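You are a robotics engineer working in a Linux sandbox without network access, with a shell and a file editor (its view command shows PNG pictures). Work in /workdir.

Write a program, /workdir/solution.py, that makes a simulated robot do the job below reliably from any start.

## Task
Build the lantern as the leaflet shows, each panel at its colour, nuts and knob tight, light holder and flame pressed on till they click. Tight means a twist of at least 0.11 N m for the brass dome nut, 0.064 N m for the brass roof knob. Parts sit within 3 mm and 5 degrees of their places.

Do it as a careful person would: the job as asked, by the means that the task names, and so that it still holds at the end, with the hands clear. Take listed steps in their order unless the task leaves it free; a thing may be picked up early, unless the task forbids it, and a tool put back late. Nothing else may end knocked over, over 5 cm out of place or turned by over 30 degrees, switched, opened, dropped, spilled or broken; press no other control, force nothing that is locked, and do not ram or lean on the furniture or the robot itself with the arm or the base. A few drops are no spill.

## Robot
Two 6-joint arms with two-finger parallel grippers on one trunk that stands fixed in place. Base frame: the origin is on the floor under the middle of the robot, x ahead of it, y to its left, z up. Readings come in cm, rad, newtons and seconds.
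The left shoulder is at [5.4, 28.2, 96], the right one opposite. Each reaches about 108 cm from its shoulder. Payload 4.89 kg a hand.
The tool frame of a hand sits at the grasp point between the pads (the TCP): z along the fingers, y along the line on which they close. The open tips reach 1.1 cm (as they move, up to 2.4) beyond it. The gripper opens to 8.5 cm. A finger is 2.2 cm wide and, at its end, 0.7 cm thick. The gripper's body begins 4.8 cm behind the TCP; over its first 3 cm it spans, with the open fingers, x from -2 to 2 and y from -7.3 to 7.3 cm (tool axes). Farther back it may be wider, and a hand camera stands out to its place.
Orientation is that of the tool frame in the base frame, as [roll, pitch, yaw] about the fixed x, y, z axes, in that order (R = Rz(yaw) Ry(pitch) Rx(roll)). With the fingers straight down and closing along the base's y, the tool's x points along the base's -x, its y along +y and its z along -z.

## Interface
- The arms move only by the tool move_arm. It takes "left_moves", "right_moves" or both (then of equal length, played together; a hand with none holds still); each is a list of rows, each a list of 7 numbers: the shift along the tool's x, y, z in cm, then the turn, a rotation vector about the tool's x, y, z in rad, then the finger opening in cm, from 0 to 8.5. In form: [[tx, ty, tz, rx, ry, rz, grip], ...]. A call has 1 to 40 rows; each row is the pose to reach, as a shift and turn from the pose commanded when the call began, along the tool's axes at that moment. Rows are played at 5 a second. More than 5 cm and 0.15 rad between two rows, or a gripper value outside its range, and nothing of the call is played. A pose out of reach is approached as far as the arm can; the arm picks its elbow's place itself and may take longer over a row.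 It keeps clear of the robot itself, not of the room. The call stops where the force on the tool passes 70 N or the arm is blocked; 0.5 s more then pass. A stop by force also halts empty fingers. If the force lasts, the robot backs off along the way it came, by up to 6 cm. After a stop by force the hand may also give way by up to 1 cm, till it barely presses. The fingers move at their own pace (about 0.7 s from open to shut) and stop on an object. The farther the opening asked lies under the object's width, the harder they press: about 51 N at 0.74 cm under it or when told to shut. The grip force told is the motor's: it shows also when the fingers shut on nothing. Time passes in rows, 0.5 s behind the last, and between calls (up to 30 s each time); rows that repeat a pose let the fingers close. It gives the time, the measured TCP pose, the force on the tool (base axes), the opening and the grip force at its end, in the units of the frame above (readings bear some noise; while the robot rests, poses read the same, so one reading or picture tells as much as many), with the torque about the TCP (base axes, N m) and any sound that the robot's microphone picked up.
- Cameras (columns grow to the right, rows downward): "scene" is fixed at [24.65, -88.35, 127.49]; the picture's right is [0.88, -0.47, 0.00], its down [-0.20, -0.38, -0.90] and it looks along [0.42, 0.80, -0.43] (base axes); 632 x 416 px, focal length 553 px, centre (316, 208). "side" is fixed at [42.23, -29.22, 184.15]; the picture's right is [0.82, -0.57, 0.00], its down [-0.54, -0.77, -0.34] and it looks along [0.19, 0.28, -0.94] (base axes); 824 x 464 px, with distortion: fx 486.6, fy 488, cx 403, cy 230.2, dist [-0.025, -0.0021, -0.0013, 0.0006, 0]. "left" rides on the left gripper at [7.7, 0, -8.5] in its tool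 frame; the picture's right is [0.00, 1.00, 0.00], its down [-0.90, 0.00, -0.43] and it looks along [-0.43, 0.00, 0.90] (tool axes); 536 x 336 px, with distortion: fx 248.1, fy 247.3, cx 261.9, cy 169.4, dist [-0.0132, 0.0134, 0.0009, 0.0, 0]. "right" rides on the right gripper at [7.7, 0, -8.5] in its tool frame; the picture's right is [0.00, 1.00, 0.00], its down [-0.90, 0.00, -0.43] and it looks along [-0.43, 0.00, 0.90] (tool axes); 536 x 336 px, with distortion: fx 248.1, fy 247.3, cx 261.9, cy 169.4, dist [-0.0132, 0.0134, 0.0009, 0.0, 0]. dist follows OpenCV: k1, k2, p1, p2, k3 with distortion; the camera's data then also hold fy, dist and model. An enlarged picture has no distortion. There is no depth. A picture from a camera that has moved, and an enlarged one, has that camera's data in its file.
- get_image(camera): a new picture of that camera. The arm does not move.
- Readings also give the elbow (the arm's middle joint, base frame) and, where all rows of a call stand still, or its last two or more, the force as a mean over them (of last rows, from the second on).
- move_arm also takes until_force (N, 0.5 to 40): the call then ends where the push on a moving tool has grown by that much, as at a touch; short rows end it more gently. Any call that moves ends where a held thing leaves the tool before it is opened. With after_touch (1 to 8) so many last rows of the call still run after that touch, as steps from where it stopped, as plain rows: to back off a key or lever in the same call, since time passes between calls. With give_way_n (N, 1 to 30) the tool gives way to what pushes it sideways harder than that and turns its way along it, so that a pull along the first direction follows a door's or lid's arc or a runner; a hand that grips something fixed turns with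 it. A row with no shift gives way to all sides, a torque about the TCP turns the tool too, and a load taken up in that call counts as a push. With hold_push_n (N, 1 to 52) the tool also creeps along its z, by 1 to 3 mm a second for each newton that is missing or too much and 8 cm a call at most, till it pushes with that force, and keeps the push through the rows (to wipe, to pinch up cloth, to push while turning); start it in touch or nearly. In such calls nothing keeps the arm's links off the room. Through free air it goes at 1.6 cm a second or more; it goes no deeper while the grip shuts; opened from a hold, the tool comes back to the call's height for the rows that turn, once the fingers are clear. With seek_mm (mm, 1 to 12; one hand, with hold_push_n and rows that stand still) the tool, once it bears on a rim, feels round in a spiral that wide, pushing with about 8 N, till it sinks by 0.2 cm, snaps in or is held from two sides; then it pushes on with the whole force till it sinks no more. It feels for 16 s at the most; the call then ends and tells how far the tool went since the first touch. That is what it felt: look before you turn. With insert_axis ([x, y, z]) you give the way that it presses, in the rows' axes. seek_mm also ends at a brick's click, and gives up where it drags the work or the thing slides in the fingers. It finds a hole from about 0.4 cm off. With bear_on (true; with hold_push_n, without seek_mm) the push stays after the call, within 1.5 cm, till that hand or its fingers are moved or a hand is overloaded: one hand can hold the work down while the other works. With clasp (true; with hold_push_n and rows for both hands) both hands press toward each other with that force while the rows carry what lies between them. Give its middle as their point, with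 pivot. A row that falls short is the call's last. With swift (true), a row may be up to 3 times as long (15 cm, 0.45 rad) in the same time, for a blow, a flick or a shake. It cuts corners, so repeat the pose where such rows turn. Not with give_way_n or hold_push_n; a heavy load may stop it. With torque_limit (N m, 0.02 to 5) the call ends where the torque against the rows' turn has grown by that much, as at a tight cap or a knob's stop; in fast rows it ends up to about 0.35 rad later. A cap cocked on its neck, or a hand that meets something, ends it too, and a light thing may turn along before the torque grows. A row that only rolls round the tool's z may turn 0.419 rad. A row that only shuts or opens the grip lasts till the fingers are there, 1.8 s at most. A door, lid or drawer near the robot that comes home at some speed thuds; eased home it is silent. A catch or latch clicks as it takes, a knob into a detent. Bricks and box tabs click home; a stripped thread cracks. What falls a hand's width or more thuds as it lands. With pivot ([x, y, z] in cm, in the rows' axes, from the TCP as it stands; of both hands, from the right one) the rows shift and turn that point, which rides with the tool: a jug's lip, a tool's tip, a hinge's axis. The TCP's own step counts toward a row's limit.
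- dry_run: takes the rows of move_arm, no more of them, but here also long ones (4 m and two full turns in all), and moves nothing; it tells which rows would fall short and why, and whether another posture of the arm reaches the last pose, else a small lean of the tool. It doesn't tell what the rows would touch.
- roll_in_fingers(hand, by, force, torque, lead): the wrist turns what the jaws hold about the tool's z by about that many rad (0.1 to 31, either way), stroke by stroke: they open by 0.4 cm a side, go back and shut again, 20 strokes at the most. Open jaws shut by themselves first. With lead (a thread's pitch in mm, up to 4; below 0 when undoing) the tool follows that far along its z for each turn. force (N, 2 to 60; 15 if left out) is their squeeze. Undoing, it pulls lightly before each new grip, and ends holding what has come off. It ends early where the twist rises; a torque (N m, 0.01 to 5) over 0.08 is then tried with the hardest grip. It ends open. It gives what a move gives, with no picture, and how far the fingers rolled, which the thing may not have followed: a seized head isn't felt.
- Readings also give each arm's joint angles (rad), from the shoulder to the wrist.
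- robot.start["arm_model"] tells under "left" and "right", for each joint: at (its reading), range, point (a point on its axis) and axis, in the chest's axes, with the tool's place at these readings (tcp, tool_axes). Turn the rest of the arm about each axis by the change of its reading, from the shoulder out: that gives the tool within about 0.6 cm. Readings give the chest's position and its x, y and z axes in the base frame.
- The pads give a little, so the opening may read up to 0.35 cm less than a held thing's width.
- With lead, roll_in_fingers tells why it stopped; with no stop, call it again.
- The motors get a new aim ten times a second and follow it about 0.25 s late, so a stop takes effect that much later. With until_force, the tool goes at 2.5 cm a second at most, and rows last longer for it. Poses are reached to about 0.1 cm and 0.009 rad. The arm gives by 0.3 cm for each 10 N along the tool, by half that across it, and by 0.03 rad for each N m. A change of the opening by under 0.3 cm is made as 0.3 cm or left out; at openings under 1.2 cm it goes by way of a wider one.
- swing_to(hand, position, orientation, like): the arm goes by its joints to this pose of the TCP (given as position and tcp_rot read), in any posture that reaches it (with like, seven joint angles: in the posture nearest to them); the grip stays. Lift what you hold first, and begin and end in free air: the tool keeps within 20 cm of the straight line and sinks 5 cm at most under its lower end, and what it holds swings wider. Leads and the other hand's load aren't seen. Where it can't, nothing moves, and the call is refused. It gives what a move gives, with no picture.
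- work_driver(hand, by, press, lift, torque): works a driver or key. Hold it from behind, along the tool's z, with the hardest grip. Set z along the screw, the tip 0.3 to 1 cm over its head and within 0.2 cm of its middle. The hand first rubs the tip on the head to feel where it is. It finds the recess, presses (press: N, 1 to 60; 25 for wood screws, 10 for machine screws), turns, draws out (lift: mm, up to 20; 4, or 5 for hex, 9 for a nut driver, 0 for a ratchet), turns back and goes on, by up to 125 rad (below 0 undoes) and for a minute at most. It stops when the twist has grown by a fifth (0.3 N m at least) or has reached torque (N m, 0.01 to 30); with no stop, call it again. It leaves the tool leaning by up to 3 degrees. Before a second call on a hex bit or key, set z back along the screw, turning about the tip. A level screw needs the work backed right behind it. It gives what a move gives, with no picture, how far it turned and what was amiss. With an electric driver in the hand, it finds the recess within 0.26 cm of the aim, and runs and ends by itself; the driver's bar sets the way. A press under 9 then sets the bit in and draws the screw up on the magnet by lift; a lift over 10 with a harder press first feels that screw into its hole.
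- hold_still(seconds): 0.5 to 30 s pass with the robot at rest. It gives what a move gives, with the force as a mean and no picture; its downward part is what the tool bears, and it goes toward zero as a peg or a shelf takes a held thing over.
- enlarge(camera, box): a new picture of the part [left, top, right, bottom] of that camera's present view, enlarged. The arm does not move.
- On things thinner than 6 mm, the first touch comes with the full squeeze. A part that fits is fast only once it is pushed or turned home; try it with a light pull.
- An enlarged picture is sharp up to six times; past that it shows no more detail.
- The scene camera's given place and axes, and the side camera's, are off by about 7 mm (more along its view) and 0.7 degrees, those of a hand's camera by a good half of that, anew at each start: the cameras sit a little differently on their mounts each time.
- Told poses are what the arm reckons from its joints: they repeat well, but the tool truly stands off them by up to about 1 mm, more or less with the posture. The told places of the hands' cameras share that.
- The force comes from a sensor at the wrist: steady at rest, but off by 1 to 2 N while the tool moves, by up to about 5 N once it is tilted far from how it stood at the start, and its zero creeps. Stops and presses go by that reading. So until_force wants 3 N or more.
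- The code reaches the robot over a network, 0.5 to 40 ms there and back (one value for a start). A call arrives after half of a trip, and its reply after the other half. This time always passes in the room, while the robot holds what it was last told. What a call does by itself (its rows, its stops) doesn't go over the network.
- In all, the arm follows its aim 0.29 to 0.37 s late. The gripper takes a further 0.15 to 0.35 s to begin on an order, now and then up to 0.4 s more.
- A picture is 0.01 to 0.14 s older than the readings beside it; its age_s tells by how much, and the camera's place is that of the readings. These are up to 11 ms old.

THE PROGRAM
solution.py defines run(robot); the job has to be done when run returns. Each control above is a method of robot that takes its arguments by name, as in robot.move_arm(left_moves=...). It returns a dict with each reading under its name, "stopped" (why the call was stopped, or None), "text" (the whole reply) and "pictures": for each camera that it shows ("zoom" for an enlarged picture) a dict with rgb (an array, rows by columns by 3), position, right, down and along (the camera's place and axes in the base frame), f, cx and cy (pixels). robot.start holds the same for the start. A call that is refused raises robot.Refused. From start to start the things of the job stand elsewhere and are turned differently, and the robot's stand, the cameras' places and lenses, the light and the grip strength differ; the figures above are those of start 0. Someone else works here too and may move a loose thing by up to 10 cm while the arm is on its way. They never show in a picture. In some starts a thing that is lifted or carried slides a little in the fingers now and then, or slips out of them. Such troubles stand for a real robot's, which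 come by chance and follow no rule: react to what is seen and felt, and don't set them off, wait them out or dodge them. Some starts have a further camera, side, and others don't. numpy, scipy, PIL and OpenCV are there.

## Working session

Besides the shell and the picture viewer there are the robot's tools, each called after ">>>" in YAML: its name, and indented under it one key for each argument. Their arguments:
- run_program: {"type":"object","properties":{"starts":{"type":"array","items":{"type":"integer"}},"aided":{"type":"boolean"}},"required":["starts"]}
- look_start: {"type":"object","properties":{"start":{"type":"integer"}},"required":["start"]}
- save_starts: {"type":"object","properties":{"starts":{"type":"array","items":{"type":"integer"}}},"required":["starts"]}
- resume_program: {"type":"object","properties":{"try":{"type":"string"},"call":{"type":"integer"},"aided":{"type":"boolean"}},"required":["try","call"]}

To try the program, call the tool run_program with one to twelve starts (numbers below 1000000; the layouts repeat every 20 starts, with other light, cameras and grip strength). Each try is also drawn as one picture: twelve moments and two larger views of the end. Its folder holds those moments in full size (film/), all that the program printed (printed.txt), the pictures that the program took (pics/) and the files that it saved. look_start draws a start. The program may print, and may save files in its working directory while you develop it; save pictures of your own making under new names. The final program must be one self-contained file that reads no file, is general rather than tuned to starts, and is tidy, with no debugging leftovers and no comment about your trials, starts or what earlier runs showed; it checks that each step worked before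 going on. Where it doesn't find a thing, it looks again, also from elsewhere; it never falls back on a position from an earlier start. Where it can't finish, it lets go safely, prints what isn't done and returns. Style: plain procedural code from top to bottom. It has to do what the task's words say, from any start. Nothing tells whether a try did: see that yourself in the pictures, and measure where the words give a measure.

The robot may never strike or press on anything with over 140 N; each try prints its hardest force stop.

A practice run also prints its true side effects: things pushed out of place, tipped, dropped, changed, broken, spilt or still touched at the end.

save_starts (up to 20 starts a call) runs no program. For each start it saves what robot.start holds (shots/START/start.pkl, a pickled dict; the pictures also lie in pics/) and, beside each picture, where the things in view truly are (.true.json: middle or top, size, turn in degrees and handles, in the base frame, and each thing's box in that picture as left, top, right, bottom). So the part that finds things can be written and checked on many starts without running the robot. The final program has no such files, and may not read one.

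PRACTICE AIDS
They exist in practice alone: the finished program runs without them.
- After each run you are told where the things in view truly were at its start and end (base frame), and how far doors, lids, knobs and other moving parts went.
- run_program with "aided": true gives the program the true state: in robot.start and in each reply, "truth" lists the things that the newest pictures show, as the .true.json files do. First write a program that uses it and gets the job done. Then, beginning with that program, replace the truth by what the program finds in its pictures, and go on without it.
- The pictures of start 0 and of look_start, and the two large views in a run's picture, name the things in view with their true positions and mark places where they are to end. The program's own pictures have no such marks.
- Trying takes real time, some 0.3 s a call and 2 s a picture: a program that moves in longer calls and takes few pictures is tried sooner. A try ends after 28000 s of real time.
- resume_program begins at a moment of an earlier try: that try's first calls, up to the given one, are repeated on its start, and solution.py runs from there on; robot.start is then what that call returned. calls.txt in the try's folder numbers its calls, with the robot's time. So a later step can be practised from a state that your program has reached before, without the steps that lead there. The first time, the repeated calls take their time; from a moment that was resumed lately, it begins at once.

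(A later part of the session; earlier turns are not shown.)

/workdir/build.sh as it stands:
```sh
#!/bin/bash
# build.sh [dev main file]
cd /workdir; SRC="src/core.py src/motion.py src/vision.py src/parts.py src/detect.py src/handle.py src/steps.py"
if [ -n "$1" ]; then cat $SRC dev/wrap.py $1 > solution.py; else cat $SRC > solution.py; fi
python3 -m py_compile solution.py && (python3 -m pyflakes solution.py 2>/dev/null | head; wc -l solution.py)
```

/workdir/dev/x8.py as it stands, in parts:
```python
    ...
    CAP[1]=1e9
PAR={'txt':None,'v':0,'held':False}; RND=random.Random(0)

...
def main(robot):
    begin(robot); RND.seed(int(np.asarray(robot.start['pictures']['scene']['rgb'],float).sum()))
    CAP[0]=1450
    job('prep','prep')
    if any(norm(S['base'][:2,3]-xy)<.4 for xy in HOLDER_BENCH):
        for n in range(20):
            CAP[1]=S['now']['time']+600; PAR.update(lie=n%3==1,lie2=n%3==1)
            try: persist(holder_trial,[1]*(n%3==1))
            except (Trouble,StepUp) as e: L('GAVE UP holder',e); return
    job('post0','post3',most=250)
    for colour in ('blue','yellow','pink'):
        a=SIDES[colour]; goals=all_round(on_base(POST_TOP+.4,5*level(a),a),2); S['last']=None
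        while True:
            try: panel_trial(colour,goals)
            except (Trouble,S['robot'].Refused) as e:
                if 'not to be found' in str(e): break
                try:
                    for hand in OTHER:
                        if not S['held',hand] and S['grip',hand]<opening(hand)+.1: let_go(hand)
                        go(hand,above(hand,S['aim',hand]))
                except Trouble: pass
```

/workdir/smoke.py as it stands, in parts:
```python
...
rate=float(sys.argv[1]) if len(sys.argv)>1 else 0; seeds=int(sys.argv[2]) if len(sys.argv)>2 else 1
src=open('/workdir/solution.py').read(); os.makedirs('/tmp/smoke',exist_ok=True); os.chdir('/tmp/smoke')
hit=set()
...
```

```bash
cd /workdir && sed -n 311,645p src/handle.py
```

```text
def examine(kind, guess, half):
    """Measures a part, which is within half of the guess, from close by. Returns how sure that is, its pose and the views."""
    p = middle(kind, guess)
    hand, views = hand_for(p), []
    for yaw in (QUARTER, 0.0):
        travel(hand, above(hand, down(p, yaw)), grip=None if S['held', hand] else 8.5)
        views.append(look(hand, p, size_of(kind) + half))
    return *identify(kind, guess, half, views), views


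def locate(kind):
    """Finds a loose part. Returns its pose and close views of it."""
    for least, enough in ((0.45, 0.9), (0.32, 0.75)):
        tried, best = [], (enough, None, None)
        for guess in spot(kind, least):
            if all(norm(middle(kind, guess) - p) > 1.0 for p in tried):
                tried.append(middle(kind, guess))
                quality, T, views = examine(kind, guess, max(2.2, 0.6 * size_of(kind)))
                quality -= 0.1 * sum(norm(G[:3, 3] - middle(kind, T)) < size_of(kind) + 3 for G in S['tried'][1:])
                if quality > best[0] and is_loose(kind, T):
                    best = quality, T, views
                if best[0] > 1.1:
                    break
        if best[1] is not None:
            return best[1:]
    raise Trouble('the %s is not to be found' % kind)


def calibrate(hand, kind, floor=None):
    """Finds how the hand's camera really sits, from views all round of one part, which may stand at a known height. Returns its pose."""
    for guess in spot(kind, 0.4):
        target = middle(kind, guess)
        ahead = bearing(target - S['shoulder', hand])
        views = []
        for yaw, lean in ((1.5, 0), (1.2, 0.4), (0, 0.45), (-1.2, 0.4), (-1.5, 0), (0, 0)):
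            T = down(target, ahead + yaw, lean)
            T[:3, 3] -= T[:3, 2] * (safe_height(hand, T) + 0.5 - target[2]) / np.cos(lean)
            travel(hand, within_reach(hand, T))
            views.append(look(hand, target, size_of(kind) + 0.5))
        matches = match(views[-1:], kind, STANDING[kind], vec(*target[:2], guess[2, 3]), 2.0)
        start = at_height(matches[0][1] if matches else guess, floor or GROUND)
        x, share = fit(MODELS[kind], lambda x, view: inv(view['told'] @ shifted(np.eye(4), x)) @ shifted(start, np.r_[x[6:9], 0, 0, x[9]]),
                       [0.4] * 3 + [0.01] * 3 + [1.0, 1.0, 0.002 if floor else 0.4, 0.15], views, (1.4, 1.2, 1.0, 0.8, 0.6, 0.4, 0.25, 0.15, 0.1, 0.06))
        if share > 0.5:
            S['fix', hand] = shifted(np.eye(4), x)
            return shifted(start, np.r_[x[6:9], 0, 0, x[9]])
    raise Trouble('the %s is not to be found' % kind)


# ---------------------------------------------------------------- choosing a grip

# Where a standing part is gripped: its width there, and the height of the fingertips over its foot.
GRIPS = {'holder': (4.5, 0.3), 'light': (3.8, 1.0), 'flame': (1.28, 0.3), 'post': (2.2, 7.8), 'frame': (3.81, -0.2),
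         'nut': (1.75, 0.3), 'roof': (2.36, 2.9), 'knob': (2.2, 0.6)}
# A part on its side: its width, how far from its foot it is gripped, and the tilt from which it rights itself when stood up.
SIDE_GRIPS = {'flame': (1.28, 0.8, 0.2), 'nut': (1.75, 1.1, 0.25), 'knob': (2.2, 1.7, 0.05), 'light': (3.8, 1.4, 0.5),
              'post': (2.2, 9.5, 0.0), 'roof': (7.38, 0.9, 0.7), 'holder': (4.5, 0.7, 1.4)}
# A panel by its faces: the lean of the fingers in its plane, and how far aside and how high their tips are.
FACE_GRIPS = [(0, 0, 7.9), (0.3, -1.2, 8.0), (0.6, -2.3, 8.1), (0, 1.8, 9.0), (0, 0, 9.8), (1.05, 2.0, 5.5), (0.9, 2.0, 5.5), (1.2, 2.0, 5.5),
              (QUARTER, 2.0, 5.0), (2.1, 2.0, 4.5), (2.6, 1.5, 3.6), (np.pi, 0, 4.0), (np.pi, 0, 2.2), (0.6, 1.5, 8.0)]
BESIDE_PANEL = np.concatenate([filled([box(1.1, (3.9, 6.1), (0, POST_HEIGHT)), box(0.3, (4.7, 5.3), (0, ROD_TOP - BASE_FLOOR))]) * (1, side, 1)
                               for side in (1, -1)])                    # its posts and their rods, in a panel's frame
MOST_LEAN = 1.05                        # beyond this the hand's body would touch the table
PANEL_WIDTH = 8.6                       # a little more than the jaws open by themselves
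WEDGED = 8.57                           # open jaws that read more than this still have a panel between them


def tips_at(p, yaw, lean, width):
    """The tool pose that puts the middle of the fingertips at p."""
    return down(p, yaw, lean) @ frame((0, 0, -tip_reach(width)))


def face_grips():
    """Costs and tool poses, in a panel's frame, of the grips on its faces."""
    return [(0.08 * n, tips_at((0, -side * y, z), camera * side * QUARTER, camera * lean, 0.3))
            for n, (lean, y, z) in enumerate(FACE_GRIPS) for side in ((1, -1) if y else (1,)) for camera in (1, -1)]


def lies_flat(kind, T):
    return abs(T[2, 0]) > 0.998 and lowest(kind, T) < TRAY + 0.5


def aslant(tip, way, tilt, width):
    """The two tool poses that put one fingertip at tip, and the other ahead of it along way and raised by the tilt."""
    R = rot(tilt * np.cross(way, UP))
    return [frame(tip + R @ (width / 2 * way), R) @ tips_at((0, 0, 0), bearing(way) + a, 0, width) for a in (QUARTER, -QUARTER)]


def edge_grips(kind, T):
    """Costs and tool poses that put one fingertip on the top beside a flat panel, and the other just over it."""
    grips = []
    for side, along in ((side, along) for side in (1, -1) for along in (0, -3, 3)):
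        near, across = apply(T, (0, -side * PANEL_WIDTH / 2, PANEL_HEIGHT / 2 + along)), level(bearing(side * T[:3, 1]))
        tip = vec(*near[:2], lowest(kind, T)) - 0.5 * across
        grips += [(0.25 * abs(along) + near[2] - tip[2], G) for G in aslant(tip, across, 0.095 + max(0, side * T[2, 1]), 8.5)]
    return grips


def rubbing(G):
    """Tool poses that rub the lower fingertip along the top against a flat panel, and lay the other one down beyond it."""
    side, rows = np.sign(G[2, 1]), np.arange(40)
    across, tip = level(bearing(side * G[:3, 1])), frame(apply(G, (0, -4.25 * side, tip_reach(8.5))))
    return [shifted(tip, np.r_[d * across, a * np.cross(UP, across)]) @ inv(tip) @ G
            for d, a in zip(np.interp(rows, (7, 17, 39), (0.62, 1.05, 1.3)), np.interp(rows, (0, 5, 18, 39), (0, -0.025, -0.025, 0.115)))]


def scoop_grips(T):
    """Costs, tool poses and widths of the grips that put one fingertip under a raised edge of a panel, and the other over it."""
    normal, halves, grips = T[:3, 0] * np.sign(T[2, 0]), (0, PANEL_WIDTH / 2, PANEL_HEIGHT / 2), []
    for axis, side, along in ((axis, side, along) for axis in (1, 2) for side in (1, -1) for along in (0, 1, -1)):
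        outward, beside = side * T[:3, axis], T[:3, 3 - axis]
        edge = apply(T, PANEL_HEIGHT / 2 * UP) + halves[axis] * outward + along * (halves[3 - axis] - 1.4) * beside - 0.15 * normal
        for skew, tilt in ((skew, tilt) for skew in (0, 0.4, -0.4) for tilt in (0.85, 0.7, 0.55, 0.4)):
            way = level(bearing(-outward) + skew)
            fingers, jaws = np.sin(tilt) * way - np.cos(tilt) * UP, np.cos(tilt) * way + np.sin(tilt) * UP
            sure, depth = (min(1.6, (edge[2] - 1.1 * abs(beside[2]) - top - 0.7 * np.sin(tilt)) / np.cos(tilt)) for top in (TRAY, TABLE))
            if sure > 0.1 and jaws @ normal > 0.35:
                width = max(0.6, (0.4 - depth * fingers @ normal) / (jaws @ normal))
                cost = 2.6 - sure + np.arccos(jaws @ normal) + 1.5 * abs(skew)
                grips += [(cost, G, width) for G in aslant(edge - 1.1 * abs(skew) * way + depth * fingers, way, tilt, width)]
    return grips


def scooping(G):
    """The tool poses, from G on, that slide the lower fingertip under a panel's edge and swing that edge up."""
    way = level(bearing(G[:3, 2]))
    return [frame(ahead * way + up * UP) @ G for ahead, up in ((1.0, 0.1), (1.7, 4.0), (4.0, 9.0))]


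def side_grips(kind, T, yaw):
    """Ways to grip a part that has fallen with its foot toward yaw: leaning over its head to stand it up, or else just to move it."""
    (width, along, slack), tilt = SIDE_GRIPS[kind], float(np.arccos(np.clip(T[2, 2], -1, 1)))
    P = frame(R=rz(yaw + np.pi) @ rot([0, tilt, 0]))
    P = frame(middle(kind, T) - middle(kind, P)) @ P
    best, p = np.clip(tilt - MOST_LEAN - slack, 0, 0.6), apply(P, along * UP)
    p[2] = max(lowest(kind, P) + 0.12, p[2] - (0.9 if kind == 'holder' else 1.8))
    small = kind in LOOK_ALIKES and tilt < 2.8
    leans = [(lean, camera) for lean in {best, 0.0, 0.35, -0.35, 0.7, -0.6, 0.9, -0.9} for camera in (1, -1)]
    grips = [(2 * abs(skew) + 0.2 * abs(lean - best) + 1.2 * (tilt - lean > MOST_LEAN + slack + 0.01 or camera < 0 and kind != 'post'), P,
              tips_at(p + 1.1 * abs(np.sin(lean)) * UP, yaw + skew + np.pi * (camera < 0), camera * lean, width), width)
             for lean, camera in leans for skew in (0, 0.15, -0.15) + (0.4, -0.4, 0.7, -0.7) * small]
    length, p = np.ptp(corners_of(kind)[:, 2]), vec(*middle(kind, P)[:2], p[2])
    return grips + [(2.2 + 0.3 * abs(lean), P, tips_at(p + 1.1 * abs(np.sin(lean)) * UP, yaw + camera * QUARTER, lean, length), length)
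                    for lean, camera in leans if small or kind == 'holder' and abs(tilt - QUARTER) < 0.4]      # by its ends


def ways_to_grip(kind, T):
    """The ways to close the fingers on a part at rest: (cost, the part's pose, the tool's pose, the width gripped)."""
    if kind in SIDES:
        by_faces = [(cost, T, T @ G, 0.3) for cost, G in face_grips()] if abs(T[2, 0]) < 0.92 else []
        by_edges = [(cost + 2, T, G, PANEL_WIDTH) for cost, G in edge_grips(kind, T)] if lies_flat(kind, T) else []
        return by_faces + by_edges + [(cost, T, G, width) for cost, G, width in scoop_grips(T) if abs(T[2, 0]) > 0.6]
    if T[2, 2] < 0.85 and kind in SIDE_GRIPS:
        ends = [T, turned_over(kind, T)] if kind == 'post' and T[2, 2] < 0.15 else [T]
        return [grip for P in ends for turn in (np.arange(12) * np.pi / 6 if P[2, 2] < -0.97 else [0])
                for grip in side_grips(kind, P, bearing(-P[:3, 2]) + turn)]
    width, height = GRIPS[kind]
    if kind == 'frame':
        return [(0.0, T, T @ tips_at(5.1 * level(a) + height * UP, a + b, 0, width), width) for a in SIDES.values() for b in (QUARTER, -QUARTER)]
    yaws = SIDES.values() if kind in ('post', 'roof') else np.arange(24) * np.pi / 12
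    return [(abs(lean), T, T @ tips_at((height + 0.9 * abs(lean)) * UP, a, lean, width), width) for a in yaws for lean in (0, 0.4, -0.4, 0.75, -0.75)]


def is_ready(hand, kind, H, goals):
    """Whether a part that sits in this hand at H can be brought straight to one of the goals. The left hand sets only panels."""
    if kind in SIDES:
        suits = H[2, 2] < -0.8 and apply(inv(H), tip_reach(0.3) * UP)[2] < PANEL_HEIGHT - 1.2 and hand_gap(inv(H), 1.5, BESIDE_PANEL) > 0.1
    else:
        slid = kind in LOOK_ALIKES and apply(inv(H), tip_reach(1.5) * UP)[2] > GRIPS[kind][1] + 0.6
        suits = hand == 'right' and H[2, 2] < -0.95 and not slid
    return suits and any(reachable(hand, raised(T @ inv(H), 2.5)) for T in goals)


def detour(hand, kind, H, width, goals):
    """The cost of the handling that is still needed with a part that sits in this hand at H."""
    if is_ready(hand, kind, H, goals):
        return 0.1 * min(abs(posture(hand, T @ inv(H))[2]) for T in goals)
    if kind in SIDES:
        giving = apply(inv(H), filled(hand_boxes(width)))
        return 1.5 if hand == 'left' and all(hand_gap(G, 2.4, giving) > 0.3 for _, G in face_grips()[:2]) else 3.5
    return 1.5 + 0.3 * (hand == 'left')


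def is_scoop(kind, width):
    return kind in SIDES and 0.3 < width < PANEL_WIDTH


def way_out(G):
    """The direction from which the fingers come: from above, unless they close aslant."""
    return UP if abs(G[2, 1]) < 0.05 else -G[:3, 2]


def step_back(kind, T, G, gap):
    """The shift that takes the open fingers from the grip G to just clear of the part at T."""
    out, pads = way_out(G), apply(G, np.concatenate(hand_boxes(gap)[:2]))
    return frame((0.8 + (apply(T, corners_of(kind)) @ out).max() - (pads @ out).min()) * out)


def choose_grip(kind, T, views, goals):
    """The grip that leaves most room and least work. Returns the hand, the part's pose, the tool's, the width and the opening, or None."""
    floor, tall = lowest(kind, T), obstacles()
    rooms = [room(view, vec(*middle(kind, T)[:2], floor + 0.6), size_of(kind) + 4, (kind, T)) for view in views]
    options = [(cost + detour(hand, kind, inv(G) @ P, width, goals) + 0.05 * abs(posture(hand, G)[2]) + 0.5 * max(0, G[:3, 2] @ OUTWARD[hand])
                + sum(norm(G - other) < 1.0 for other in S['tried']), hand, P, G, width)
               for cost, P, G, width in ways_to_grip(kind, T) for hand in OTHER if G[2, 2] < 0.05 and reachable(hand, G, frame(3 * way_out(G)) @ G)]
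    least, best = np.inf, None
    for cost, hand, P, G, width in sorted(options, key=lambda option: option[0]):
        for spare in (1.4, 0.7) if cost < least else ():
            gap = min(8.5, width + spare)
            lows = [G] + (rubbing(G)[-1:] if width == PANEL_WIDTH else scooping(G) if is_scoop(kind, width) else [])
            before = [step_back(kind, P, G, gap) @ G] * int(way_out(G)[2] < 1)
            free = min(clearance(hand, raised(M, d), gap, tall) for M in before + lows for d in (0, 3, 7, 11))
            tips = np.concatenate([apply(M, filled(hand_boxes(gap)[:2])) for M in lows])
            tips = tips[tips[:, 2] < floor + 1.8]
            bare = np.mean([np.clip(distance(tips).min(), -0.7, 0.7) for distance in rooms]) if len(tips) else 0.7
            total = cost + 0.4 * (1.4 - spare) + 0.7 - bare + 1.5 * max(0, 0.8 - free) + 2.0 * (bare < 0.05 and len(S['tried']) > 0)
            if total < least and (free > 0.3 and bare > -0.25 * len(S['tried']) if width == PANEL_WIDTH else free > 0.05):
                least, best = total, (hand, P, G, width, gap)
    return best


# ---------------------------------------------------------------- taking, handing over and putting down

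def is_slack(hand, kind):
    """Whether the fingers press on nothing. The tea light is held too gently to tell."""
    return kind != 'light' and S['now'][hand + '_gripper_force'] < 2.0


def close_on(hand, kind, T, G, width):
    """Shuts the fingers on the part at T. The hand is near G, and the pads draw the part in line with them."""
    set_fingers(hand, 8.2 if width == PANEL_WIDTH else width - 0.14 if kind == 'light' else 0.0)      # the tea light's shell is thin
    if abs(opening(hand) - width) > 0.27 or is_slack(hand, kind):
        raise Trouble('the fingers did not close on the %s' % kind)
    miss, H, tips = inv(tcp(hand)) @ G, inv(G) @ T, frame(tip_reach(width) * UP)
    if abs(H[1, 2]) < 0.9:
        H = tips @ frame(R=rot(np.arcsin(H[1, 2]) * unit(np.cross((0, 1, 0), H[:3, 2])))) @ inv(tips) @ H
    S['held', hand] = kind, frame(miss[:3, 3] * (1, 0, 1), rot(rotvec(miss[:3, :3]) * (0, 1, 0))) @ H
    S['width', hand] = opening(hand)


def straddle(hand, kind, T):
    """Gets the fingers round a flat panel's edges; rubbing on the top spreads them. Returns the poses of the panel and the tool."""
    poses = rubbing(S['aim', hand])
    go(hand, poses[0], step=0.2)
    rest = force(hand)[2]
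    play(hand, poses, hold_push_n=rest + 18)
    play(hand, [S['aim', hand]] * 6, hold_push_n=max(1.0, rest + 6))
    G = S['aim', hand] = tcp(hand)
    across = level(bearing(G[:3, 1]))
    return frame(((apply(G, tip_reach(8.5) * UP) - middle(kind, T)) @ across) * across) @ T, G


def in_line(H, p):
    """A panel's pose H in the tool's frame, once the pads have swung it about p into their plane."""
    turn = np.cross(H[:3, 0] * np.sign(H[1, 0]), (0, 1, 0))
    return frame(p * (1, 0, 1), rot(np.arcsin(norm(turn)) * unit(turn))) @ frame(-p) @ H


def scoop(hand, kind, T, G):
    """Pinches a raised edge of a panel and lifts it, so that it swings in line with the pads. Returns its pose and the tool's."""
    if lower(hand, (G - S['aim', hand])[:3, 3] @ G[:3, 2] + 0.5, 3.0, 0.2, G[:3, 2]) > 2.3:
        raise Trouble('something is in the way of the fingers at the %s panel' % kind)
    under, *swing = scooping(S['aim', hand])
    go(hand, raised(S['aim', hand], 0.1), under, step=0.3)
    H = inv(tcp(hand)) @ T
    H = in_line(H, min(apply(H, filled([corners_of(kind)])), key=lambda p: p[2] + 9 * (abs(p[0]) > 1.1)))
    set_fingers(hand, 0.0)
    go(hand, *swing, raised(swing[-1], max(0.0, TRAY + 1 - lowest(kind, swing[-1] @ H))), step=1.0)
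    return tcp(hand) @ H, tcp(hand)


def hand_with_room(path, width, tall):
    """A hand that can follow these tool poses, coming down to the first and going up from the last, or None."""
    poses = path + [raised(G, d) for G in (path[0], path[-1]) for d in (4, 8, 12)]
    return next((hand for hand in ('right', 'left') if reachable(hand, *poses) and all(clearance(hand, G, width, tall) > 0.05 for G in poses)), None)


def drag(kind, T, views):
    """Draws a fallen panel under the fingertips to bare top, toward the open table in front of the lantern."""
    p, tall, flat = middle(kind, T), obstacles(), lies_flat(kind, T)
    body = apply(T, filled([corners_of(kind), box(0.1, 5.8, (4.5, 7.5))]))      # with room for the fingers
    rooms = [room(view, p, 22, (kind, T)) for view in views + [look(views[0]['camera'])]]
    turns, options = bearing(S['base'][:3, 0]) + np.arange(24) * np.pi / 12, []
    for shift in (d * level(a) for a in turns for d in (2.5, 5, 7.5, 10)):
        covered = [np.mean(np.max([distance(body + t * shift) for distance in rooms], 0) < 0.5) for t in (0.3, 0.7, 1.15)]
        cramped = max(0, 10 - np.linalg.norm(tall - p - shift - 7 * UP, axis=1).min()) \
            + 2 * max(0, 1.5 - box_gap(corners_of(kind)[None], apply(inv(T), tall - shift))) + max(0, S['leaflet'][0] - 28 - p[0] - shift[0])
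        far = norm(np.abs(p + shift - S['leaflet'] + (26.5, 0, 0))[:2] - (0, 13))
        cost = cramped + (15 * sum(covered) + 0.15 * far if flat else 15 * covered[2] + 0.5 * far)      # a propped one slides over the tray's rim
        for q in apply(T, [(0, y, z) for y in (-2.8, 0, 2.8) for z in (2, 6, 10)]):
            tried = sum(norm(apply(G, 2.4 * UP) - q - shift) < 2.5 for G in S['tried'])
            options.append((cost + tried + 0.3 * norm(q - p - 3 * unit(shift)) + 0.7 * (q[2] - p[2]), q + 0.15 * UP, shift))
    for _, q, shift in sorted(options, key=lambda option: option[0])[:60]:
        for G in (tips_at(q + 1.1 * abs(np.sin(lean)) * UP, yaw, lean, 2.0) for lean in (0, 0.4, -0.4) for yaw in turns[::3]):
            hand = hand_with_room([frame(t * shift) @ G for t in (0, 0.5, 1)], 2.0, tall)
            if hand:
                S['tried'].append(frame(shift) @ G)
                travel(hand, raised(G, 3.0), grip=2.0)
                push = max(1.0, 5 + force(hand)[2])
                if lower(hand, 3.8, 3.0, 0.25) < 1.6:
                    play(hand, [frame(t * shift) @ S['aim', hand] for t in np.linspace(-0.3, 1, 30).clip(0)], hold_push_n=push)
                    S['last'] = frame(shift) @ T
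                return True
    return False


def nudge(kind, T):
    """Pushes a part that the fingers cannot get round aside with their tips, rather to where there is more room."""
    p, tall, options = middle(kind, T), obstacles(), []
    turns = bearing(S['base'][:3, 0]) + np.arange(24) * np.pi / 12
    for way in map(level, turns[::2]):
        behind = vec(*p[:2], lowest(kind, T) + 0.15) + (((apply(T, corners_of(kind)) - p) @ way).min() - 1.5) * way
        space = box_gap(corners_of(kind)[None], apply(inv(T), tall - 2.5 * way))
        cost = sum(norm(apply(G, 2.4 * UP) - behind) < 1.5 for G in S['tried']) - min(space, 4) - 3 * way[0] * (p[0] < S['leaflet'][0] - 25)
        options += [(cost + abs(lean), tips_at(behind + 1.1 * abs(np.sin(lean)) * UP, yaw, lean, 0), way)
                    for yaw in turns for lean in (0, 0.4, -0.4, 0.8, -0.8)]
    for _, G, way in sorted(options, key=lambda option: option[0]):
        hand = hand_with_room([frame(d * way) @ G for d in (0, 0.8, 1.6)], 0.0, tall)
        if hand:
            S['tried'].append(G)
            travel(hand, raised(G, 3.0), grip=0.0)
            if lower(hand, 3.4, 3.0, 0.25) < 1.2:
                go(hand, raised(S['aim', hand], 0.1))
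                lower(hand, 2.8, way=way)
            return True
    return False


def reach_for(hand, kind, T, G, gap, views):
    """Brings the open fingers close to the grip G, and measures the part once more. Returns its pose and the grip as they now are."""
    back = step_back(kind, T, G, gap)
    travel(hand, above(hand, back @ G), grip=gap)
    go(hand, back @ G, wary=S['attempt'] > 0)
```

```bash
cd /workdir && cat dev/wrap.py; ls runs 2>/dev/null | tail -3; ls | head -50; grep -n "HOLDER_BENCH" -r dev src
```

```text
# ==== dev instrumentation
import pickle, traceback, time, re, base64, zlib
import sys
LAST=[]; LOG=[]; CALLS=[0]; KEEP=[]
np.set_printoptions(suppress=True,linewidth=220,precision=2)
def L(*a): LOG.append('%4d %6.1f '%(CALLS[0],S.get('now',{}).get('time',0))+' '.join(str(x) for x in a))
class TimeUp(BaseException): pass
CAP=[4200,1e9]
class StepUp(BaseException): pass
class Spy:
    def __init__(s,r): s.r=r; s.start=r.start; s.Refused=r.Refused; s.truth={}
    def __getattr__(s,n):
        f=getattr(s.r,n)
        def g(**k):
            if S['now']['time']>CAP[0]: raise TimeUp()
            if S['now']['time']>CAP[1]: CAP[1]=1e9; raise StepUp('step time')
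            CALLS[0]+=1; rep=f(**k)
            if 'truth' in rep: s.last=rep['truth']
            if n not in('enlarge',):
                opt={a:b for a,b in k.items() if not a.endswith('_moves')}
                h='left' if 'left_moves' in k or k.get('hand')=='left' else 'right'
                if 'time' in rep: S['now']=rep
                extra=[l for l in rep['text'].split('\n') if not re.match(r'(left|right)(_| joints allow)|time|chest|camera|picture|stops so far',l) and l.strip()]
                if opt or extra or rep.get('stopped'):
                    L('  ',n[:4],h[0],opt,np.array(rep.get(h+'_position',0)),'F',np.array(rep.get(h+'_force',0)).round(1),'w',rep.get(h+'_gripper_width'),'|',re.sub(r' \(\w+ hand\): the force on the tool changed.*?tool got',' TOUCH',' '.join(extra))[:400])
            return rep
        return g
def _overlay(view,model,T):
    im=np.ascontiguousarray(view['rgb'].clip(0,255).astype('u1'))
    hands=[apply(inv(T),c) for c in view.get('fingers',[])]
    for name,pieces,covers in model:
        P,N=outline(view,pieces,covers+hands,T,7)
        for u in to_pixels(view,apply(T,P)): cv2.circle(im,(int(round(u[0]*16)),int(round(u[1]*16))),12,(0,255,255),-1,cv2.LINE_AA,4)
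    return im
_fit=fit; NF=[0]
def fit(model,place,spread,views,*a,**k):
    x,share=_fit(model,place,spread,views,*a,**k); NF[0]+=1
    kind=next((n for n,m in MODELS.items() if m[0][1] is model[0][1]),'x')
    LAST[:]=['#%d %s n%d sh %.2f'%(NF[0],kind,len(views),share)]
    if sys._getframe(1).f_code.co_name=='refit': return x,share
    if sys._getframe(1).f_code.co_name not in('measure',): L('  fit',LAST[0],np.round(x,2).tolist())
    cv2.imwrite('f%03d_%s.jpg'%(NF[0],kind),np.hstack([_overlay(v,model,place(x,v))[:330] for v in views[-3:]])[:,:,::-1])
    return x,share
def _pose(T): return '%s yaw %.1f tilt %.1f'%(T[:3,3],np.degrees(bearing(T[:3,0])),np.degrees(np.arccos(np.clip(T[2,2],-1,1))))
def _near(kind,T):
    l=[t for t in getattr(S['robot'],'last',[]) if isinstance(t,dict) and {'light':'tea light'}.get(kind,kind) in t['name']] if 'last' in S['robot'].__dict__ else []
    if not l: return ''
    m=middle(kind,T); t=min(l,key=lambda t:norm(vec(*t['centre'])-m))
    return 'TRUE %s z%s y%s t%s'%(t['centre'][:2],t['foot_top_z'][0],t['yaw'],t.get('tilt',''))
_measure=measure
def measure(kind,*a,**k):
    share,T=_measure(kind,*a,**k); L('  meas',LAST[0],_pose(T),_near(kind,T)); return share,T
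_agree=agreement
def agreement(*a):
    r=_agree(*a); LOG[-1]+=' ag %.2f'%r; return r
_detect=detect
def detect(view,kind,*a,**k):
    r=_detect(view,kind,*a,**k)
    if r and sys._getframe(2).f_code.co_name!='survey': L('  detect',kind,'z%.1f'%a[1][2],' '.join('%.2f(%.0f,%.0f)%s'%(s,*middle(kind,T)[:2],'t%d'%np.degrees(np.arccos(np.clip(T[2,2],-1,1))) if T[2,2]<.99 else '') for s,T in r[:5]))
    return r
def _traced(n):
    f=globals()[n]
    def g(*a,**k):
        L(n,*[x for x in a if isinstance(x,(str,int))])
        try: r=f(*a,**k)
        except Trouble as e: L('!!',n,e); raise
        if isinstance(r,np.ndarray) and r.shape==(4,4): L('  ->',n,_pose(r))
        elif isinstance(r,(bool,np.bool_,float)): L('  ->',n,round(float(r),2))
        return r
    globals()[n]=g
for _n in list(globals()):
    if _n.startswith('put_') or _n in('calibrate','take','set_down','square_posts','press','free_place','find_lantern','hand_over','draw_near','hover','enter','seat','screw_on','locate','is_there','seems_unmoved','back_off','get_bearings','straddle','bring','nudge','drag'): _traced(_n)
_check=check_hold
def check_hold(hand,*a):
    kind,H=S['held',hand]; n=NF[0]; keep={}
    global look
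    l0=look
    def l1(*a,**k): keep['v']=l0(*a,**k); return keep['v']
    look=l1
    try: return _check(hand,*a)
    except Trouble as e: L('!! check_hold',e); raise
    finally:
        look=l0
        if S['held',hand] and 'v' in keep:
            N=S['held',hand][1]; v=keep['v']; T=inv(eye(v))@v['tool']@N
            sh=_fit(MODELS[kind],lambda x,view:T,[1e-4],[v],(.05,))[1]
            L('  hold #%d'%NF[0],hand[0],kind,'fits',NF[0]-n,'sh %.2f'%sh,'d',apply(N@inv(H),(0,0,1.2))-(0,0,1.2),'rot',rotvec((N@inv(H))[:3,:3]))
            cv2.imwrite('f%03d_hold.jpg'%NF[0],_overlay(v,MODELS[kind],T)[:,:,::-1])
_choose=choose_grip
def choose_grip(kind,*a):
    r=_choose(kind,*a)
    if r is None: L('  grip none'); return r
    G=r[2]; L('  grip',r[0],G[:3,3],'z',G[:3,2],'x',G[:3,0],'w',r[3],r[4]); return r
_meeting=meeting
def meeting(*a):
    r=_meeting(*a); G=r[0]@r[1]; L('  meeting',G[:3,3],'takes',G[:3,2],'gives',(r[0]@inv(S['held',a[0]][1]))[:3,2],'tips',apply(r[1],(0,0,2.36)),'views',len(r[2])); return r
_examine=examine
def examine(kind,*a):
    r=_examine(kind,*a); L('  examined',kind,'q %.2f'%r[0],_pose(r[1])); return r
_strip=by_strip
def by_strip(c,T,views):
    r=_strip(c,T,views); L('  strip',sys._getframe(1).f_code.co_name,'kept' if r is T else 'FLIPPED','up %.2f'%r[2,2]); return r
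_play=play; RES=[]
def play(hand,poses,**o):
    a=S['aim',hand]; r=_play(hand,poses,**o); n=tcp(hand)
    RES.append('%4d %s n%-2d move %s err mm %s rot mrad %s F %s w %.2f %.0fN %s'%(CALLS[0],hand[0],len(poses),poses[-1][:3,3]-a[:3,3],10*(n[:3,3]-poses[-1][:3,3]),(1000*rotvec(n[:3,:3]@poses[-1][:3,:3].T)).round(),force(hand).round(1),opening(hand),S['now'][hand+'_gripper_force'],o or ''))
    return r
import random
INJECT={'p':{},'due':{},'rnd':random.Random(0),'n':{}}
_close=close_on
def close_on(hand,kind,*a):
    _close(hand,kind,*a); r=INJECT['rnd']; k='panel' if kind in SIDES else kind
    INJECT['due'][hand]=None
    if r.random()<INJECT['p'].get(k,0) and S['attempt']==0:
        INJECT['due'][hand]=r.uniform(.8,3.) if r.random()<.3 else r.uniform(3,75); L('  will drop',kind,'after %.0f'%INJECT['due'][hand])
_move=Spy.__getattr__
def _getattr(s,n):
    g=_move(s,n)
    if n!='move_arm': return g
    def m(**k):
        h='left' if 'left_moves' in k else 'right'; rows=k[h+'_moves']; due=INJECT['due'].get(h)
        if due is None or not S['held',h] or rows[-1][6]>opening(h)+.2: return g(**k)
        way=np.cumsum(np.linalg.norm(np.diff(np.r_[np.zeros((1,3)),np.array(rows)[:,:3]],axis=0),axis=1))
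        if way[-1]<due or S['width',h]>7 or sys._getframe(2).f_code.co_name=='x':
            INJECT['due'][h]=max(.1,due-way[-1]); return g(**k)
        i=int(np.argmax(way>=due)); INJECT['due'][h]=None
        rep=g(**{**k,h+'_moves':rows[:i+1]})
        if rep['stopped']: return rep
        g(**{h+'_moves':[[0.]*6+[float(min(8.5,opening(h)+1.0))]]*5}); rep=dict(g(**{h+'_moves':[[0.]*6+[rows[-1][6]]]*3}))
        L('  !! INJECTED drop of',S['held',h][0],'at',np.array(rep[h+'_position'])); rep['stopped']='(%s hand): the held thing left the tool'%h; return rep
    return m
Spy.__getattr__=_getattr
def checkpoint(name):
    L('CHECKPOINT',name)
    pickle.dump({k:v for k,v in S.items() if k not in('robot','now')}|{'calls':CALLS[0]},open('ck_%s.pkl'%name,'wb'))
def restore(robot,blob):
    S.clear(); S.update(pickle.loads(zlib.decompress(base64.b64decode(blob)))); CALLS[0]=S.pop('calls'); S['robot']=robot; S['now']=robot.start
def run(robot):
    t0=time.time()
    try: main(Spy(robot))
    except TimeUp: L('!! TIME UP'); print('TIME UP')
    except Exception as e:
        L(traceback.format_exc()); print('FAILED',traceback.format_exc()[-200:])
    print('calls',CALLS[0],'cpu %.0f'%time.process_time(),'real %.0f'%(time.time()-t0))
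    open('res.txt','w').write('\n'.join(RES)+'\n')
    open('log.txt','w').write('\n'.join(LOG)+'\n')
031_start97
031_start98
031_start99
__pycache__
build.sh
dev
drops.py
lastex.py
lg.py
mont.py
nutlog.py
old
pecks.py
pics
pl.sh
resume.py
runs
shots
show.py
smoke.py
solution.py
src
start0
tab.py
tab.txt
tr.py
dev/x8.py:121:    if any(norm(S['base'][:2,3]-xy)<.4 for xy in HOLDER_BENCH):
```

```bash
cd /workdir && sed -i "s/^PAR={'txt':None/HOLDER_BENCH=[(86.2,-17.1),(81.0,-12.5),(70.8,-22.2),(82.6,-5.0)]\nPAR={'txt':None/" dev/x8.py && sed -i "s/-xy)<.4 for xy/-xy)<.7 for xy/" dev/x8.py && ./build.sh dev/x8.py && sed -n 60,140p smoke.py
```

```text
2354 solution.py
    def fit(model,place,spread,views,reaches=None,x=None):
        for v in views:
            T=place(np.zeros(len(spread)),v); G['outline'](v,model[0][1],model[0][2],T)
        return np.zeros(len(spread)),(.9 if rnd.random()>rate else .1)
    AT={'base':(0,0),'holder':(-6,-16),'light':(-5,-25),'flame':(0,-32),'post':(-10,25),'frame':(7,-21),'roof':(7,-36),'nut':(-11,-21),'knob':(-6,-40),'green':(-12,41),'pink':(-5,41),'yellow':(2,41),'blue':(8,41)}
    def detect(view,kind,rests,centre,radius):
        if centre[2]>75: return []
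        p=B+(*AT[kind],0 if kind=='base' else .6)
        if kind=='post' and rnd.random()<.4: p=p+(0,12,0)
        if S['last'] is not None and radius==13: p=vec(*centre[:2],74.3)
        if S['attempt'] and radius==13 and max(abs((p-B)[:2]))<14: p=B+(-10,rnd.choice((15,-17)),0)
        T=rests[12 if kind in G['SIDES'] else 0]
        if kind in('flame','knob') and S['last'] is None: T=G['LYING'][kind][rnd.randrange(16)]
        elif S['attempt'] and 'take_stock' not in [f.f_code.co_name for f in callers()]: T=rnd.choice(G['FALLEN'].get(kind,rests)[:20])
        if S['last'] is not None and radius==13 and G['lowest'](kind,S['last'])<75: T=frame(R=S['last'][:3,:3]); T=G['raised'](T,-G['lowest'](kind,T))
        if kind in G['SIDES'] and abs(T[2,0])>.9 and rnd.random()<.6: T=rnd.choice(G['lying'](kind,(.12,.2),20,spin=rnd.choice((0,np.pi/2))))
        want[0]=frame(p-G['middle'](kind,T)*(1,1,0))@T
        return [(.8,want[0])] if rnd.random()>rate else []
    want=[None]
    def match(views,kind,rests,p,half):
        f=next((f for f in callers() if f.f_code.co_name=='examine'),None)
        if f and kind in G['SIDES'] and abs(f.f_locals['guess'][2,0])>.5:
            g=f.f_locals['guess']; r=random.Random(str(g)); T=r.choice(G['lying'](kind,(0,.12,.2),20,spin=r.choice((0,np.pi/2)))); T=T if abs(T[2,0])>.9 else G['lying'](kind,[.2],20)[r.randrange(20)]
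            return [(.8,frame(vec(*(G['middle'](kind,g)-G['middle'](kind,T))[:2],74.3))@T)]
        return [(.8,f.f_locals['guess'])] if f else [(.8,want[0])]
    def agreement(kind,T,views):
        fs=callers(); want=next(f for f in fs if f.f_code.co_name=='examine').f_locals['kind']
        return .7*(kind==want)+rnd.random()*.1
    for n,f in dict(fit=fit,detect=detect,match=match,agreement=agreement).items():
        G[{'fit':'_fit','detect':'_detect','agreement':'_agree'}.get(n,n) if '_fit' in G else n]=f
    if '_fit' in G: G['cv2'].imwrite=lambda *a:0
    if os.environ.get('TRACE'): sys.settrace(tracer)
    try: G['run'](Fake())
    finally: sys.settrace(None)
    if '_fit' in G and 'Traceback' in open('log.txt').read(): print(open('log.txt').read()[-900:])
L=src.split('\n'); a=next(i for i,l in enumerate(L) if 'getting about' in l); b=next((i for i,l in enumerate(L) if 'dev instrumentation' in l),len(L))
import dis,types
lines=set()
def walk(c):
    if c.co_name not in FAST and c.co_name!='<module>': lines.update(l for _,_,l in c.co_lines() if l and l!=c.co_firstlineno)
    if c.co_name not in FAST:
        for k in c.co_consts:
            if isinstance(k,types.CodeType): walk(k)
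walk(compile(src,'solution.py','exec'))
for i in sorted(lines-hit) if hit else ():
    if a<i<=b and 'raise Trouble' not in L[i-1]: print('not run',i,L[i-1].strip()[:90])
```

```bash
cd /workdir && sed 's/HOLDER_BENCH=\[/HOLDER_BENCH=[(82,-12),/; s/CAP\[0\]=1450/CAP[0]=700/' solution.py > /tmp/sol_s.py && sed "s#/workdir/solution.py#/tmp/sol_s.py#; s#^L=src.split#sys.exit(); L=src.split#; s#^    if '_fit' in G and 'Traceback'#    os.system('cp log.txt log%d.txt'%seed)\n    if '_fit' in G and 'Traceback'#" smoke.py > /tmp/smoke_s.py && time timeout 280 python3 -u /tmp/smoke_s.py 0.0 2; for i in 0 1; do grep -E "TRIAL|LAID|HOLD|released|DROPPED|LIE|RECOV|GAVE|!!" /tmp/smoke/log$i.txt | cut -c1-170 | head -30; done
```

```text
Trying again at 220 s, as the blue lies where no hand can take it.
TIME UP
calls 702 cpu 13 real 13
Trying again at 174 s, as the holder does not come to sit right in the hand.
Trying again at 321 s, as the holder does not come to sit right in the hand.
Trying again at 468 s, as the holder does not come to sit right in the hand.
Trying again at 615 s, as the holder does not come to sit right in the hand.
calls 635 cpu 24 real 11
 220  220.0 !! take the blue lies where no hand can take it
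 247  247.0 TRIAL table v1 l z0 73.87 rest 0 along -0 | w 8.50 8.50 lat 0 tips [73.95 73.78] other 0 => OK w 8.60
 282  282.0 LAID blue [72.43 13.91 75.  ]
 335  335.0 LAID blue [71.44 13.56 75.  ]
 389  389.0 LAID blue [71.63 14.31 75.  ]
 461  461.0 LAID blue [71.45 13.66 75.  ]
 514  514.0 LAID blue [72.53 12.64 75.  ]
 570  570.0 LAID blue [71.93 12.18 75.  ]
 623  623.0 LAID blue [71.68 13.92 75.  ]
 696  696.0 LAID blue [71.94 12.8  75.  ]
 702  702.0 !! TIME UP
 635  635.0 GAVE UP holder step time
real	0m24.742s
user	0m24.478s
sys	0m0.104s
```

```bash
cd /workdir && grep -n -A16 "^def by_mouth" src/*.py; grep -n -B1 -A8 "^def model_of" src/*.py; grep -v "meas\|fit" /tmp/smoke/log1.txt | cut -c1-170 | sed -n 5,50p
```

```text
src/detect.py:134:def by_mouth(T, views):
src/detect.py-135-    """The holder's pose, turned over if need be: its wall shows as a ring in its mouth, while its underside is plain."""
src/detect.py-136-    toward, view = max(((unit(apply(inv(T), eye(view)[:3, 3]) - HOLDER_HEIGHT / 2 * UP), view) for view in views), key=lambda v: abs(v[0][2]))
src/detect.py-137-    rings = np.array([lathe([(r, HOLDER_HEIGHT * (toward[2] > 0))]) for r in np.linspace(1.5, 2.1, 7)])
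src/detect.py-138-    rings = rings[:, np.abs(rings[0, :, :2] @ toward[:2]) < 0.9]      # where they are not foreshortened
src/detect.py-139-    hollow = np.median(np.ptp(sample(tints(view), project(view, apply(T, rings)))[..., 0], axis=0)) > 0.27
src/detect.py-140-    return T if hollow == (toward[2] > 0) else turned_over('holder', T)
src/detect.py-141-
src/detect.py-142-
src/detect.py-143-def gleam(T, views):
src/detect.py-144-    """How brightly the stud shows on what seems a standing roof; a square piece of dark tray has none."""
src/detect.py-145-    shades = [sample(tints(view), project(view, apply(T, ground((0, 0), 0.9, 0.06, 4.4))))[..., 0] for view in views]
src/detect.py-146-    return np.mean([np.percentile(light, 98) - np.median(light) for light in shades])
src/detect.py-147-
src/detect.py-148-
src/detect.py-149-def by_strip(colour, T, views):
src/detect.py-150-    """A fallen panel's pose, turned end for end if need be, so that its black strip is at the foot."""
src/parts.py-60-
src/parts.py:61:def model_of(kind, T):
src/parts.py-62-    """What to go by for a part at about T. The wall of a level holder mirrors the top, so only its upper face counts."""
src/parts.py-63-    if kind == 'holder' and abs(T[2, 2]) > 0.8:
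src/parts.py-64-        kind = 'mouth' if T[2, 2] > 0 else 'underside'
src/parts.py-65-    return MODELS[kind]
src/parts.py-66-
src/parts.py-67-
src/parts.py-68-def pieces_of(kind):
src/parts.py-69-    return [piece for _, pieces, _ in MODELS[kind] for piece in pieces] + UNSEEN.get(kind, [])
  17   16.0   detect roof z74.3 0.80(89,-48)
  17   16.0 calibrate left post
  20   19.0   detect post z74.3 0.80(72,25)
  32   31.0   -> calibrate [72.  25.  74.9] yaw 0.0 tilt 0.0
  34   33.0   detect post z74.3 0.80(72,13)
  34   33.0   detect blue z74.3 0.80(90,29)
  34   33.0   detect pink z74.3 0.80(77,29)
  34   33.0   detect yellow z74.3 0.80(84,29)
  34   33.0   detect green z74.3 0.80(70,29)
  34   33.0 locate holder
  37   36.0   detect holder z74.3 0.80(76,-28)
  41   40.0   examined holder q 1.74 [ 76.   -28.    75.98] yaw 0.0 tilt 180.0
  41   40.0 take holder
  41   40.0   grip right [ 74.61 -28.    77.07] z [ 0.64  0.   -0.76] x [-0.76  0.   -0.64] w 4.5 5.9
  48   48.0    move r {'until_force': 3.0} [ 74.61 -28.    77.07] F [0 0 0] w 5.9 | 
  50   50.0    move r {'until_force': 25.0} [ 74.61 -28.    80.07] F [0 0 0] w 4.5 | 
  50   50.0 set_down right
  51   50.0 free_place right
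  51   50.0   -> free_place [ 74.4  -33.55  76.81] yaw 126.0 tilt 79.7
  52   52.0 bring right 0
  56   56.0   -> bring [ 75.18 -34.62  77.98] yaw 126.0 tilt 119.8
  57   57.0    move r {'until_force': 3.0} [ 75.18 -34.62  77.98] F [0 0 0] w 4.5 | 
  59   59.0 locate holder
  65   64.0   examined holder q 1.70 [ 73.6  -32.45  76.76] yaw 126.0 tilt 100.3
  65   64.0 take holder
  65   64.0   grip right [ 74.01 -33.01  77.89] z [ 0.  0. -1.] x [ 0.59 -0.81  0.  ] w 4.5 5.9
  70   70.0    move r {'until_force': 3.0} [ 74.01 -33.01  77.89] F [0 0 0] w 5.9 | 
  72   72.0    move r {'until_force': 25.0} [ 74.01 -33.01  80.89] F [0 0 0] w 4.5 | 
  72   72.0 set_down right
  73   72.0 free_place right
  73   72.0   -> free_place [ 74.26 -33.36  76.05] yaw 126.0 tilt 40.1
  75   75.0 bring right 0
  79   79.0   -> bring [ 74.63 -33.87  77.21] yaw 126.0 tilt 119.8
  80   80.0    move r {'until_force': 3.0} [ 74.63 -33.87  77.21] F [0 0 0] w 4.5 | 
  82   82.0 locate holder
  88   87.0   examined holder q 1.72 [ 73.74 -32.64  76.8 ] yaw 126.0 tilt 139.9
  88   87.0 take holder
  88   87.0   grip right [ 74.   -33.01  77.52] z [ 0.  0. -1.] x [ 0.59 -0.81  0.  ] w 4.5 5.9
  93   93.0    move r {'until_force': 3.0} [ 74.   -33.01  77.52] F [0 0 0] w 5.9 | 
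  95   95.0    move r {'until_force': 25.0} [ 74.   -33.01  80.52] F [0 0 0] w 4.5 | 
  95   95.0 set_down right
  96   95.0 free_place right
  96   95.0   -> free_place [ 74.4  -33.55  76.81] yaw 126.0 tilt 79.7
  98   98.0 bring right 0
 102  102.0   -> bring [ 74.63 -33.87  77.56] yaw 126.0 tilt 119.8
 103  103.0    move r {'until_force': 3.0} [ 74.63 -33.87  77.56] F [0 0 0] w 4.5 | 
```

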